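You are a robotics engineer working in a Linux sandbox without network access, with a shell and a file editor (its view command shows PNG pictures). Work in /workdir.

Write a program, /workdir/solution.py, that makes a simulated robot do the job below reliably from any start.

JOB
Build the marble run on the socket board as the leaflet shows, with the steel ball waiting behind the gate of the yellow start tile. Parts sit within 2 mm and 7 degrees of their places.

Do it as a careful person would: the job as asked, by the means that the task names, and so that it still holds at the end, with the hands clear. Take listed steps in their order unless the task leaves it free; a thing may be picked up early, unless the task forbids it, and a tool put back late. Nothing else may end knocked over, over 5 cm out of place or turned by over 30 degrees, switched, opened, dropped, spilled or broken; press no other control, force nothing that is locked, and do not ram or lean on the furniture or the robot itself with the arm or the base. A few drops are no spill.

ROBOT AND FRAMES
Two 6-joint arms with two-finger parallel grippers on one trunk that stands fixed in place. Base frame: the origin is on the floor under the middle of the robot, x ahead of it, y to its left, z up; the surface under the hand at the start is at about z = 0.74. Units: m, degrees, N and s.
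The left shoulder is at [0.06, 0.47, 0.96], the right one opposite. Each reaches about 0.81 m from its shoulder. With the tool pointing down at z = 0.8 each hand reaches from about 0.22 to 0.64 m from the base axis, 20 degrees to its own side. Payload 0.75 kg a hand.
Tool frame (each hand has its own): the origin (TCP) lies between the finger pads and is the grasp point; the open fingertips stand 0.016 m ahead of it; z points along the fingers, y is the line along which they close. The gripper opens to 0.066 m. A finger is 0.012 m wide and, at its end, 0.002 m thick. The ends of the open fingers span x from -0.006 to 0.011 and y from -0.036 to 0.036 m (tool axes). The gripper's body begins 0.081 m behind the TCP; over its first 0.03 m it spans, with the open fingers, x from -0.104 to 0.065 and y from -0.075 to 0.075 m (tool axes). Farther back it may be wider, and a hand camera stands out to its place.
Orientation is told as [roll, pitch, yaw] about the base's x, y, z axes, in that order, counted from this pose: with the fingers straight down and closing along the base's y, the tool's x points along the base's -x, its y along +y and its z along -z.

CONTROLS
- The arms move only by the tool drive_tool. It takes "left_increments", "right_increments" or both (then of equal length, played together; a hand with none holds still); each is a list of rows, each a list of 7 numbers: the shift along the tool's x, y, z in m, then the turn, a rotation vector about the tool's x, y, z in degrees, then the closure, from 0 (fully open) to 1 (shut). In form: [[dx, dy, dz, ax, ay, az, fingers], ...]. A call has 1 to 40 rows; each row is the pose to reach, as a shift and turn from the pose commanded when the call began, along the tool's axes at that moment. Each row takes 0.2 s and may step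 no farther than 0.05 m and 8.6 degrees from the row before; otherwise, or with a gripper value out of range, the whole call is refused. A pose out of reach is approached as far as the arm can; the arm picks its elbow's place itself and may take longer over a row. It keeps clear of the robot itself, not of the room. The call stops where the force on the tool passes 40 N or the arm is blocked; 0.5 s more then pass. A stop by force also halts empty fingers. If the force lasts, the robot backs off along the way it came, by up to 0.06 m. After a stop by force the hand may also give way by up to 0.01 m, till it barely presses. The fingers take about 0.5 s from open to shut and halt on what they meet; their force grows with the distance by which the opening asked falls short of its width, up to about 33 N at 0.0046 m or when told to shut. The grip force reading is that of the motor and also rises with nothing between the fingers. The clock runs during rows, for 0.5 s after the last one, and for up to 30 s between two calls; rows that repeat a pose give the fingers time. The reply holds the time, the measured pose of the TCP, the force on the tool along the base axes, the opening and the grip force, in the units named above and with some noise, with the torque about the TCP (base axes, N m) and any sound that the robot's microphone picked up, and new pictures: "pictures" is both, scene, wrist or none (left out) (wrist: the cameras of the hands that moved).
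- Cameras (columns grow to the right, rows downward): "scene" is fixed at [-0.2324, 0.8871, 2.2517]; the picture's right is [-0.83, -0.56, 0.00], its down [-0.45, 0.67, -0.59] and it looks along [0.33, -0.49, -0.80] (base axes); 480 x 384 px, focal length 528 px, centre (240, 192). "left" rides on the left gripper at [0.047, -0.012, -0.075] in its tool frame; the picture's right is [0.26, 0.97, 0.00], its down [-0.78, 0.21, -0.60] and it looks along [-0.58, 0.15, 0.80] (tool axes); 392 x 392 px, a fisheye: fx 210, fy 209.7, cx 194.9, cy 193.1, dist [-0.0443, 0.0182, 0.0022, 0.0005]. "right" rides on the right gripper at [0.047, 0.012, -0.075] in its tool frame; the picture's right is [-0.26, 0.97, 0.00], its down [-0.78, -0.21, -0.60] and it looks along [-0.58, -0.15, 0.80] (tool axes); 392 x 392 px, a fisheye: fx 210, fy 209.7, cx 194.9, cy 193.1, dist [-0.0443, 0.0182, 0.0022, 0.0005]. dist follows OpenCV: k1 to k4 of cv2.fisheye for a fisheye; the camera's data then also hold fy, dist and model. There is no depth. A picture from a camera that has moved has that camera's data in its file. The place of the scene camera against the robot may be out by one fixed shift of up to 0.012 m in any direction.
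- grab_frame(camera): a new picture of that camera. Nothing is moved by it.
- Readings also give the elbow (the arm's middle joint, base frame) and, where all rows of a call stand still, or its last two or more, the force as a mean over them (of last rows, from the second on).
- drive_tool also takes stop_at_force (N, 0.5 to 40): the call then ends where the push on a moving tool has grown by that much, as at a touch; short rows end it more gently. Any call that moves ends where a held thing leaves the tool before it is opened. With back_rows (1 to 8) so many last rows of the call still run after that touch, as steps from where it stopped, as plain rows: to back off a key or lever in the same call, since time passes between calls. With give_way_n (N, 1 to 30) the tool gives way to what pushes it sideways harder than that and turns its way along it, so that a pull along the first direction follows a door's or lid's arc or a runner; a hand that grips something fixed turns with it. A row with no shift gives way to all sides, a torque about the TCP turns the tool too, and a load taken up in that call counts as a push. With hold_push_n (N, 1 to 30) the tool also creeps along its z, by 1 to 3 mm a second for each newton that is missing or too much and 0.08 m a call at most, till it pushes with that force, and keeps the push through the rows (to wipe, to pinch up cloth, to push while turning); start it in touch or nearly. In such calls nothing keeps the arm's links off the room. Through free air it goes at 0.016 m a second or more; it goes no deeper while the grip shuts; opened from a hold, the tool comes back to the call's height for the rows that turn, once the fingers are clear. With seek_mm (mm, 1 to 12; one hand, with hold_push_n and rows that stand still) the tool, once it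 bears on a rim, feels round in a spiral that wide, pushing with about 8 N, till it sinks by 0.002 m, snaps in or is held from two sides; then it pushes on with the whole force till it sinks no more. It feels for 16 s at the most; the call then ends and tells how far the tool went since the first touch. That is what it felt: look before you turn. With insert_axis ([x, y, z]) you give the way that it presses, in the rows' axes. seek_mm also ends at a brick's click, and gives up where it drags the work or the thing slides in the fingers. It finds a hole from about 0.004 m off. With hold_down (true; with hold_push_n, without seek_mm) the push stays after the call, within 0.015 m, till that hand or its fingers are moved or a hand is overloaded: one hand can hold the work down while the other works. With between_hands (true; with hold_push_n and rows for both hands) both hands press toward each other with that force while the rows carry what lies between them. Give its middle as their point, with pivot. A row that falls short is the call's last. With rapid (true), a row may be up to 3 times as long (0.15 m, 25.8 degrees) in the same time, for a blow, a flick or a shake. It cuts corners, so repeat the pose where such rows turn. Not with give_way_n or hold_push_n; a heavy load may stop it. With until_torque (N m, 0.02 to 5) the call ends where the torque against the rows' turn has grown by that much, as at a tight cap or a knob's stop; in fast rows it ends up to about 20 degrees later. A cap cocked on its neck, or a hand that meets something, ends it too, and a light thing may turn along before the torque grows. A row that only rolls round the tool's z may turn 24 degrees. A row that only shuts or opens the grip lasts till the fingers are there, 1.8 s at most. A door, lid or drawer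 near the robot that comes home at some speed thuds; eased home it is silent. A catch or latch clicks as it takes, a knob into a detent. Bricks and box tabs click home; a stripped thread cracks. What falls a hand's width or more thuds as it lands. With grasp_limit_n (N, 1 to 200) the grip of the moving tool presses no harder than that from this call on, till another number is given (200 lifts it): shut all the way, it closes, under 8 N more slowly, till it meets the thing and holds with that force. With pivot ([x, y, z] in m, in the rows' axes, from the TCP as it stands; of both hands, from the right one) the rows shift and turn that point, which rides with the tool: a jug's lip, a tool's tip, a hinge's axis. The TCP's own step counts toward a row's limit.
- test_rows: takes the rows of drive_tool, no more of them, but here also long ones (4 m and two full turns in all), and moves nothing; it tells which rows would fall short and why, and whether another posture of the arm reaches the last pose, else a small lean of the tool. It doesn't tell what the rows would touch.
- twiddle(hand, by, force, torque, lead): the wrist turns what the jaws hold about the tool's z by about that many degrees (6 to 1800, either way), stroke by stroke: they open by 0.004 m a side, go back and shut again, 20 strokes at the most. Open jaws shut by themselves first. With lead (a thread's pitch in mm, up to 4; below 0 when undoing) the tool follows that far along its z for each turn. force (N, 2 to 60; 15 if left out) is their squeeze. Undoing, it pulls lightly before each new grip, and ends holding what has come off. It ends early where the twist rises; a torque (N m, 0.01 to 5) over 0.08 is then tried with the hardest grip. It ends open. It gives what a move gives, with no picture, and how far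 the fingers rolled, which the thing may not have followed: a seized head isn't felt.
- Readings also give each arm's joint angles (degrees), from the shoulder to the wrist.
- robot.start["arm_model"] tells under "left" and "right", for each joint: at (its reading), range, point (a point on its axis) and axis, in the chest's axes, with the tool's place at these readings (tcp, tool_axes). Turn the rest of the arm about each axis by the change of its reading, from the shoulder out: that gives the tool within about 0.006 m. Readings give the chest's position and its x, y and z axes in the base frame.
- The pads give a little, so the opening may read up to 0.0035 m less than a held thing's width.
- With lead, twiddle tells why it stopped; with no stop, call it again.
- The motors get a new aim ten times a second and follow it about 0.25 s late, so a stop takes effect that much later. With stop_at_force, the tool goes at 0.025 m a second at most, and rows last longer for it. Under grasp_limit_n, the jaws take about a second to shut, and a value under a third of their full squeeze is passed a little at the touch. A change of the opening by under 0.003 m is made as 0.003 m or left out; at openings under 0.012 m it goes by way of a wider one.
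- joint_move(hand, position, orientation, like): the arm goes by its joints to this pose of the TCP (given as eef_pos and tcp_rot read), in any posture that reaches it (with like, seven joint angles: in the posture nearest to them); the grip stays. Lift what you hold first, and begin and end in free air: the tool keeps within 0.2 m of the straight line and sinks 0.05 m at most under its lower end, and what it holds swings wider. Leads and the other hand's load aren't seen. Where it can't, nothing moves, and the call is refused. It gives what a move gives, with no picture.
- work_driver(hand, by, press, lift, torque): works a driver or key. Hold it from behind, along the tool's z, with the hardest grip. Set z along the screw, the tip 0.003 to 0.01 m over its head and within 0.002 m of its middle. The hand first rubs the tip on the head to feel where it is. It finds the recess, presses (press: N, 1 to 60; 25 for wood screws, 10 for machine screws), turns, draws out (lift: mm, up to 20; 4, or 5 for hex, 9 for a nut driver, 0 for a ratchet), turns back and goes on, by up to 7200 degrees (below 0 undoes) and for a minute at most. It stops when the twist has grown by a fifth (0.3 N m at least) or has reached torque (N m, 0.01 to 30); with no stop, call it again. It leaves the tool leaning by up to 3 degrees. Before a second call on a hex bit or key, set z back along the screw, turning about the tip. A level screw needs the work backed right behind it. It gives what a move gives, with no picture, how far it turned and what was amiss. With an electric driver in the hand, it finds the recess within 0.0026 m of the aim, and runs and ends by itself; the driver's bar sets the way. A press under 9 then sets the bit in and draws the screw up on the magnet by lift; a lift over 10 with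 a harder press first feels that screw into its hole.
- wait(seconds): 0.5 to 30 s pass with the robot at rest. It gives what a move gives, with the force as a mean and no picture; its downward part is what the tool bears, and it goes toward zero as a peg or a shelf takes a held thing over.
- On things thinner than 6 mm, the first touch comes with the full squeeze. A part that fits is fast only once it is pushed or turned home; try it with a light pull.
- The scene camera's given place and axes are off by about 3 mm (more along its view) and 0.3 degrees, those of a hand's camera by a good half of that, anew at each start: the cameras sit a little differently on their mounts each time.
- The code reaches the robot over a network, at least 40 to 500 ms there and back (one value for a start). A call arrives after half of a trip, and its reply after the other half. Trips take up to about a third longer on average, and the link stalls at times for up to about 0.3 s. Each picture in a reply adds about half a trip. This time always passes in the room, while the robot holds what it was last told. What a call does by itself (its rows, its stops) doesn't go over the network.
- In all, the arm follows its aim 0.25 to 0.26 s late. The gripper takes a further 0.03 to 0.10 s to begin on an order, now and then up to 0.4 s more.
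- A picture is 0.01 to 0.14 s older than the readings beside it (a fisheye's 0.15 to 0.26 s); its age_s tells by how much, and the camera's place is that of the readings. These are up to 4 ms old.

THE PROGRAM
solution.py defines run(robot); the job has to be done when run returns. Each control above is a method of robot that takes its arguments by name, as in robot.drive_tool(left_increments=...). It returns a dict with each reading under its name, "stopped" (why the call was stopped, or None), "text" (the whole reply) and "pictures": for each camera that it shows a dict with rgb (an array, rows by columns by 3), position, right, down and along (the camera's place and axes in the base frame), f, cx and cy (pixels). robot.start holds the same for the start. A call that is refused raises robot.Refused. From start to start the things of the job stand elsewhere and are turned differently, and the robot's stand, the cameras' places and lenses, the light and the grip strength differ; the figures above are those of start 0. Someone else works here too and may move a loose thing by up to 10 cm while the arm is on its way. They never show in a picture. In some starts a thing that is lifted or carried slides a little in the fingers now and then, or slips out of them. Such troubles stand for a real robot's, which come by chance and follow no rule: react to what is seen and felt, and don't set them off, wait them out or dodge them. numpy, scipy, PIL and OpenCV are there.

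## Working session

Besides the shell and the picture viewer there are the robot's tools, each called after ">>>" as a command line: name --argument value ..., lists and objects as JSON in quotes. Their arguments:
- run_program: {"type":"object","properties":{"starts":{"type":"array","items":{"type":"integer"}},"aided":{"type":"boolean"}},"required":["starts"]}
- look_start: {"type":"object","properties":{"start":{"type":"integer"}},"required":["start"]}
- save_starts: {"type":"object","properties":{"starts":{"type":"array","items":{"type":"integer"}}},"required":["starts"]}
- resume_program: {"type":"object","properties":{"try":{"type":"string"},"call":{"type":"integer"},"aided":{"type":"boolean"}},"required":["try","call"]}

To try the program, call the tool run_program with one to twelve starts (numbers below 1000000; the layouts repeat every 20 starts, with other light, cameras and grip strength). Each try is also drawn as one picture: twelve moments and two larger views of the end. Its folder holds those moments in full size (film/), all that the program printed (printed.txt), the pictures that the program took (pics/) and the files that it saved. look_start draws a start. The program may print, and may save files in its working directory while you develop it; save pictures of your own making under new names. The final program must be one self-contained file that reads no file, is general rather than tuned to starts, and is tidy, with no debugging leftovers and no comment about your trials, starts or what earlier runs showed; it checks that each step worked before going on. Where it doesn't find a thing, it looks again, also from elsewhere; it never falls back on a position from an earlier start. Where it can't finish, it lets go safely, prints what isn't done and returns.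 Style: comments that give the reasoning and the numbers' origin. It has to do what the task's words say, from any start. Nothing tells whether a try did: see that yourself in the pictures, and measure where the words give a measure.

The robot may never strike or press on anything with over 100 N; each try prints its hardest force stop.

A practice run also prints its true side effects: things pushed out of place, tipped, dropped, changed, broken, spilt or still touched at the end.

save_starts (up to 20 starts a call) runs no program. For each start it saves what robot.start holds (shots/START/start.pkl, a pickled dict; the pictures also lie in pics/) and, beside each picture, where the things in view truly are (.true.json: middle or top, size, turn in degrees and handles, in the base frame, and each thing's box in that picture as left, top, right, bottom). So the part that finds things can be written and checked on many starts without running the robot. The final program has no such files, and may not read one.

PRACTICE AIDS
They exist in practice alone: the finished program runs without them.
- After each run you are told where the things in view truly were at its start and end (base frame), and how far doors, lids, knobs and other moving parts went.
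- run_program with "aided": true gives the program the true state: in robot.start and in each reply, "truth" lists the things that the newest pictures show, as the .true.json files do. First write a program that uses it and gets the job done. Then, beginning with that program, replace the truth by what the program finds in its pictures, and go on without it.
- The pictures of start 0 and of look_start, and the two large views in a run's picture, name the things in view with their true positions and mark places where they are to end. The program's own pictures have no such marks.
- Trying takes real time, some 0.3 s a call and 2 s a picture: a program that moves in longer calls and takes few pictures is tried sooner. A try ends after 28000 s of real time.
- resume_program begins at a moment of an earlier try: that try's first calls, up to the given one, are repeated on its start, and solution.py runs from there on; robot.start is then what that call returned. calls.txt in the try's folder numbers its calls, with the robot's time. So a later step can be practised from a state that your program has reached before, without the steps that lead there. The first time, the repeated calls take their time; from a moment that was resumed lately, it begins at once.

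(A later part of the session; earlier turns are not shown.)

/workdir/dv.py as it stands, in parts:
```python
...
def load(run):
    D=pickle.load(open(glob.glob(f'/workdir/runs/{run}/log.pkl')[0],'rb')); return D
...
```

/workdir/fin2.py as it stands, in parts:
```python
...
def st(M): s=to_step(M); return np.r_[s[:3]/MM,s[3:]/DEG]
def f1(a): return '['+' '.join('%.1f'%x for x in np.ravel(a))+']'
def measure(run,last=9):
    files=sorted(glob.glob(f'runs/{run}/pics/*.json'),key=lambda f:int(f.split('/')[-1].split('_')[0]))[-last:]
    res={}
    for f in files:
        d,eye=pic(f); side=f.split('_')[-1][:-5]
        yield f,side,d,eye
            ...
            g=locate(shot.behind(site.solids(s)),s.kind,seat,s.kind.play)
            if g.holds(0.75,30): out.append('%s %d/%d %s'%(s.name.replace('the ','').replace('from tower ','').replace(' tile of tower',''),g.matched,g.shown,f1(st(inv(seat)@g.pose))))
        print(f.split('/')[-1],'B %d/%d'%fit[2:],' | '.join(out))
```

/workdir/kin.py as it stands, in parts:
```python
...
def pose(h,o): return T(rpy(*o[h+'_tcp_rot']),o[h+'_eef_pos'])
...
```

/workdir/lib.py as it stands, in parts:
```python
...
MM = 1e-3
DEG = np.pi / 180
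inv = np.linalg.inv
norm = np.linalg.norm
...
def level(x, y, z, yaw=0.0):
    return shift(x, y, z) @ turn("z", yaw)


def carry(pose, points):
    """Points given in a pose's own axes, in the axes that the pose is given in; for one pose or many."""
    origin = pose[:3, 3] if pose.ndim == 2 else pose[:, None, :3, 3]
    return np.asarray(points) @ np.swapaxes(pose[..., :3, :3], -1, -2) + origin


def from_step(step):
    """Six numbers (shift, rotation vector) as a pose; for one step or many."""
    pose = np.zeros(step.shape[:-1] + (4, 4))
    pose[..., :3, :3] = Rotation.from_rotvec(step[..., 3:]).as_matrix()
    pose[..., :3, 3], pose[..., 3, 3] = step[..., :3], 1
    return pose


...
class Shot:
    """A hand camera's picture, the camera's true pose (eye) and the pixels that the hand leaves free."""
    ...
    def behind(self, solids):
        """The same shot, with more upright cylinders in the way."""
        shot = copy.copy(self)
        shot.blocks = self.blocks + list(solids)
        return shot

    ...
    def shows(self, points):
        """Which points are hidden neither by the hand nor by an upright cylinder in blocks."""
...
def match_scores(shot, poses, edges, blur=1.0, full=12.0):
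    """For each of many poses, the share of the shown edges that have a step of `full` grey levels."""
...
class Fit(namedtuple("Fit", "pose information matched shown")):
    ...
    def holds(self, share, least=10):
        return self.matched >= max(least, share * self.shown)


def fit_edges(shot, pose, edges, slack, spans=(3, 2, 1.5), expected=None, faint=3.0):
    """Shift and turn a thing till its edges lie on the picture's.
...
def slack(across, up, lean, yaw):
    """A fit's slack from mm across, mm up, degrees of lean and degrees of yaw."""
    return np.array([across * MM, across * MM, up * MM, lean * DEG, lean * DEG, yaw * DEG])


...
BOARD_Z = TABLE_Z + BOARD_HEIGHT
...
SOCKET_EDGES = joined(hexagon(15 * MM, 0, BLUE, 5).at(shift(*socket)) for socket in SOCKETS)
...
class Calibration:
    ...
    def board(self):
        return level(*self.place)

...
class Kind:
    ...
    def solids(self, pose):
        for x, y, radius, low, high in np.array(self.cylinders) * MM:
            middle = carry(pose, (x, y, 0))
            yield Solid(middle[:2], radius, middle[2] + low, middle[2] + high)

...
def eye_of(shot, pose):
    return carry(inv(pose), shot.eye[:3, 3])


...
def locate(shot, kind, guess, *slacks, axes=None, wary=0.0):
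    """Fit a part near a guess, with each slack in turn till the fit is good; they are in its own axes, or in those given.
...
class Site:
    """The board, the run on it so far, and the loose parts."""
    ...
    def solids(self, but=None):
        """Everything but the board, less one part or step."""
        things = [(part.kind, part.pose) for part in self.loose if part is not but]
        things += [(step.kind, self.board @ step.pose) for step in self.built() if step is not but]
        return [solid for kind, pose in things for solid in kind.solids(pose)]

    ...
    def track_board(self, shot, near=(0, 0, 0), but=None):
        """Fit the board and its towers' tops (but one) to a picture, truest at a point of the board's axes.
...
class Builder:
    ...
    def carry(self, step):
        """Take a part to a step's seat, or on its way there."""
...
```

```bash
cd /workdir && export OMP_NUM_THREADS=1 OPENBLAS_NUM_THREADS=1 && cat > fin3.py <<'E'
# as fin2, with a wide grid search for the camera's turn
from fin2 import *
run=sys.argv[1]; bx,by,byaw=map(float,sys.argv[2:5]); board=level(bx*MM,by*MM,BOARD_Z,byaw*DEG); want=sys.argv[6]
site=Site(board)
for s in site.steps: s.pose=s.seat()
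targets=[s for s in site.steps if any(w in s.name for w in want.split('|'))]
for f,side,d,eye in measure(run,int(sys.argv[5])):
    if min(norm((board@s.pose-eye)[:3,3]) for s in targets)>0.2: continue
    shot=Shot(d,eye); dark=cv2.dilate(np.uint8(cv2.GaussianBlur(shot.rgb,(0,0),3).max(-1)<75),np.ones((7,7),np.uint8)); shot.free[dark>0]=0
    E=SOCKET_EDGES[shot.behind(site.solids()).shows(carry(board,SOCKET_EDGES.points))]
    if len(E.points)<40: continue
    g=np.arange(-9,9.1,1.0); steps=np.array([(0,0,z*MM,a*DEG,b*DEG,c*DEG) for a in g for b in g for c in np.arange(-9,9.1,3) for z in(-12,0,12)])
    poses=eye@from_step(steps)@inv(eye)@board
    sc=np.concatenate([match_scores(shot,poses[k:k+1500],E,2.5,20) for k in range(0,len(poses),1500)])
    fits=[fit_edges(shot.behind(x for s in site.steps for x in s.kind.solids(P@s.pose)),P,SOCKET_EDGES,slack(15,15,5,5),(8,6,4,3,2,1.5)) for P in poses[np.argsort(-sc)[:8]]]
    fit=max(fits,key=lambda f:2*f.matched-f.shown); shot.eye=board@inv(fit.pose)@eye; out=[]
    if fit.holds(0.8,50):
        for s in targets:
            seat=board@s.pose
            if norm(eye_of(shot,seat))>0.2: continue
            site.board=board; site.track_board(shot,s.pose[:3,3]); seat=site.board@s.pose
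            g=locate(shot.behind(site.solids(s)),s.kind,seat,s.kind.play*(1,1,0.2,1,1,1))
            if g.holds(0.72,30): out.append('%s %d/%d %s'%(s.name.replace('the ',''),g.matched,g.shown,f1(st(inv(seat)@g.pose))))
        site.board=board
    print(f.split('/')[-1],'B %d/%d'%fit[2:],' | '.join(out),flush=True)
E
timeout 550 python3 fin3.py 046_start304 495 97 -96 22 'tower 1 to|tower 2 to|start tile|tile of tower 2'
```

```text
494_left.json B 149/178 yellow start tile of tower 1 67/68 [0.2 0.1 0.4 0.3 0.1 0.1]
497_left.json B 133/164 white bend tile of tower 2 69/71 [0.2 0.7 0.3 -1.7 0.9 0.4] | yellow start tile of tower 1 84/87 [0.2 0.0 0.6 0.5 0.6 -0.1] | rail from tower 1 to 2 62/68 [-0.9 -0.2 0.2 1.9 -2.7 -0.6]
526_left.json B 228/238 
537_left.json B 92/94 yellow start tile of tower 1 69/77 [-0.0 0.2 0.5 0.1 -0.4 0.4] | rail from tower 1 to 2 45/60 [0.3 -0.2 0.2 -3.9 0.2 -0.0]
540_left.json B 89/90 yellow start tile of tower 1 55/62 [-0.1 0.1 0.2 -0.1 0.0 -0.0] | rail from tower 1 to 2 35/40 [-0.7 -0.1 0.0 1.6 -1.4 1.2]
545_left.json B 90/91 yellow start tile of tower 1 57/67 [-0.0 0.1 0.3 -0.1 -0.4 0.2] | rail from tower 1 to 2 37/42 [0.7 -0.1 0.0 -0.8 0.6 -0.6]
548_left.json B 117/125 yellow start tile of tower 1 88/96 [0.0 0.2 0.3 0.2 -0.4 0.5]
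550_left.json B 81/82 rail from tower 2 to 3 51/58 [-0.8 -1.5 0.3 -0.2 -0.9 0.1]
552_left.json B 181/185 white bend tile of tower 2 68/70 [0.5 0.3 0.8 0.1 -0.0 0.4] | rail from tower 2 to 3 79/88 [-0.9 -0.3 0.0 -0.5 0.2 0.0] | rail from tower 1 to 2 53/68 [0.4 0.4 0.4 0.1 1.0 -1.0]
566_left.json B 178/185 white bend tile of tower 2 77/78 [0.3 -0.1 0.4 -0.4 -0.2 0.2] | rail from tower 2 to 3 75/88 [1.1 -0.3 0.1 -0.1 -0.3 -0.1] | rail from tower 1 to 2 58/68 [1.2 0.1 0.2 2.0 0.1 -0.6]
571_right.json B 50/50 
576_left.json B 133/135 yellow start tile of tower 1 90/94 [-0.1 0.0 -0.2 0.2 0.6 0.2] | rail from tower 1 to 2 51/62 [1.5 0.1 0.1 -0.9 0.1 -0.3]
578_left.json B 136/140 yellow start tile of tower 1 89/99 [-0.0 0.0 -0.5 0.1 0.6 0.1] | rail from tower 1 to 2 50/66 [2.4 0.0 0.0 -0.2 3.2 0.0]
580_left.json B 138/141 white bend tile of tower 2 86/88 [-0.2 -0.5 0.0 0.2 0.5 -0.3] | yellow start tile of tower 1 80/80 [-0.2 -0.1 -0.2 -0.4 1.1 0.3] | rail from tower 1 to 2 62/68 [0.9 0.2 -0.0 -1.1 -0.9 -0.3]
582_left.json B 229/237 white bend tile of tower 2 86/91 [-0.4 -1.2 0.3 -0.3 -0.2 -0.0] | rail from tower 2 to 3 83/96 [0.9 0.4 0.7 0.8 -0.4 -0.6] | rail from tower 1 to 2 52/60 [0.6 0.5 -0.0 1.3 -0.9 -0.6]
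589_right.json B 205/209 rail from tower 2 to 3 35/45 [1.1 0.4 0.1 0.8 0.6 -0.1]
```

```bash
cd /workdir && python3 - <<'E'
import glob,cv2,numpy as np,json
files=sorted(glob.glob('runs/046_start313/pics/*.png'),key=lambda f:int(f.split('/')[-1].split('_')[0]))
high=[i for i,f in enumerate(files) if i>18 and json.load(open(f[:-3]+'json'))['position'][2]>0.985]
print(high)
a=high[0]-4; ims=[]
for i in range(a,a+16):
    im=cv2.resize(cv2.imread(files[i]),(240,240),interpolation=cv2.INTER_AREA); cv2.putText(im,'%d %s'%(i,files[i].split('/')[-1][:-4]),(3,14),0,0.5,(0,0,255),1); ims.append(im)
cv2.imwrite('v/a.png',np.vstack([np.hstack(ims[k:k+8]) for k in range(0,16,8)]))
E
cmp solution.py runs/046_start313/solution.py && cmp solution.py runs/045_start280/solution.py && echo "solution.py is the file that was tried"; grep -n "^import\|^from" solution.py
```

```text
[37, 58]
solution.py is the file that was tried
17:import contextlib
18:import copy
19:import itertools
20:from collections import Counter, namedtuple
22:import cv2
23:import numpy as np
24:from scipy.spatial.transform import Rotation
```

View /workdir/v/a.png

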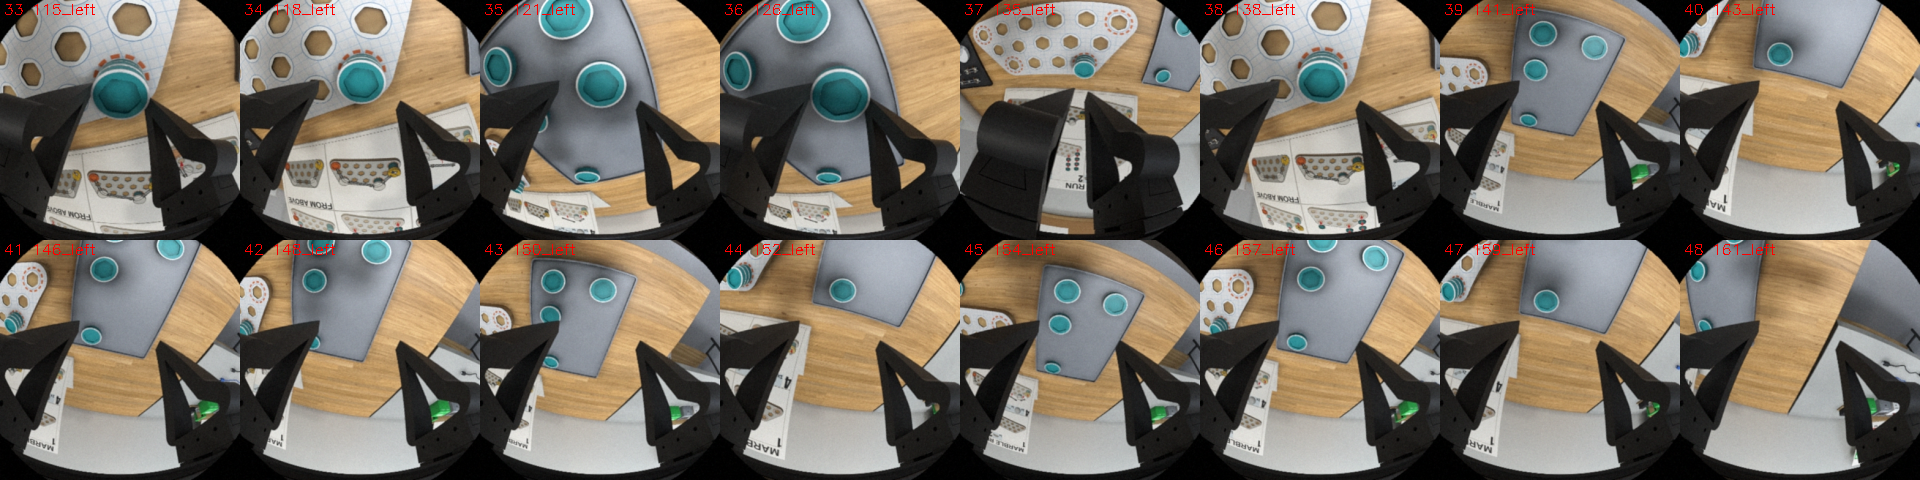

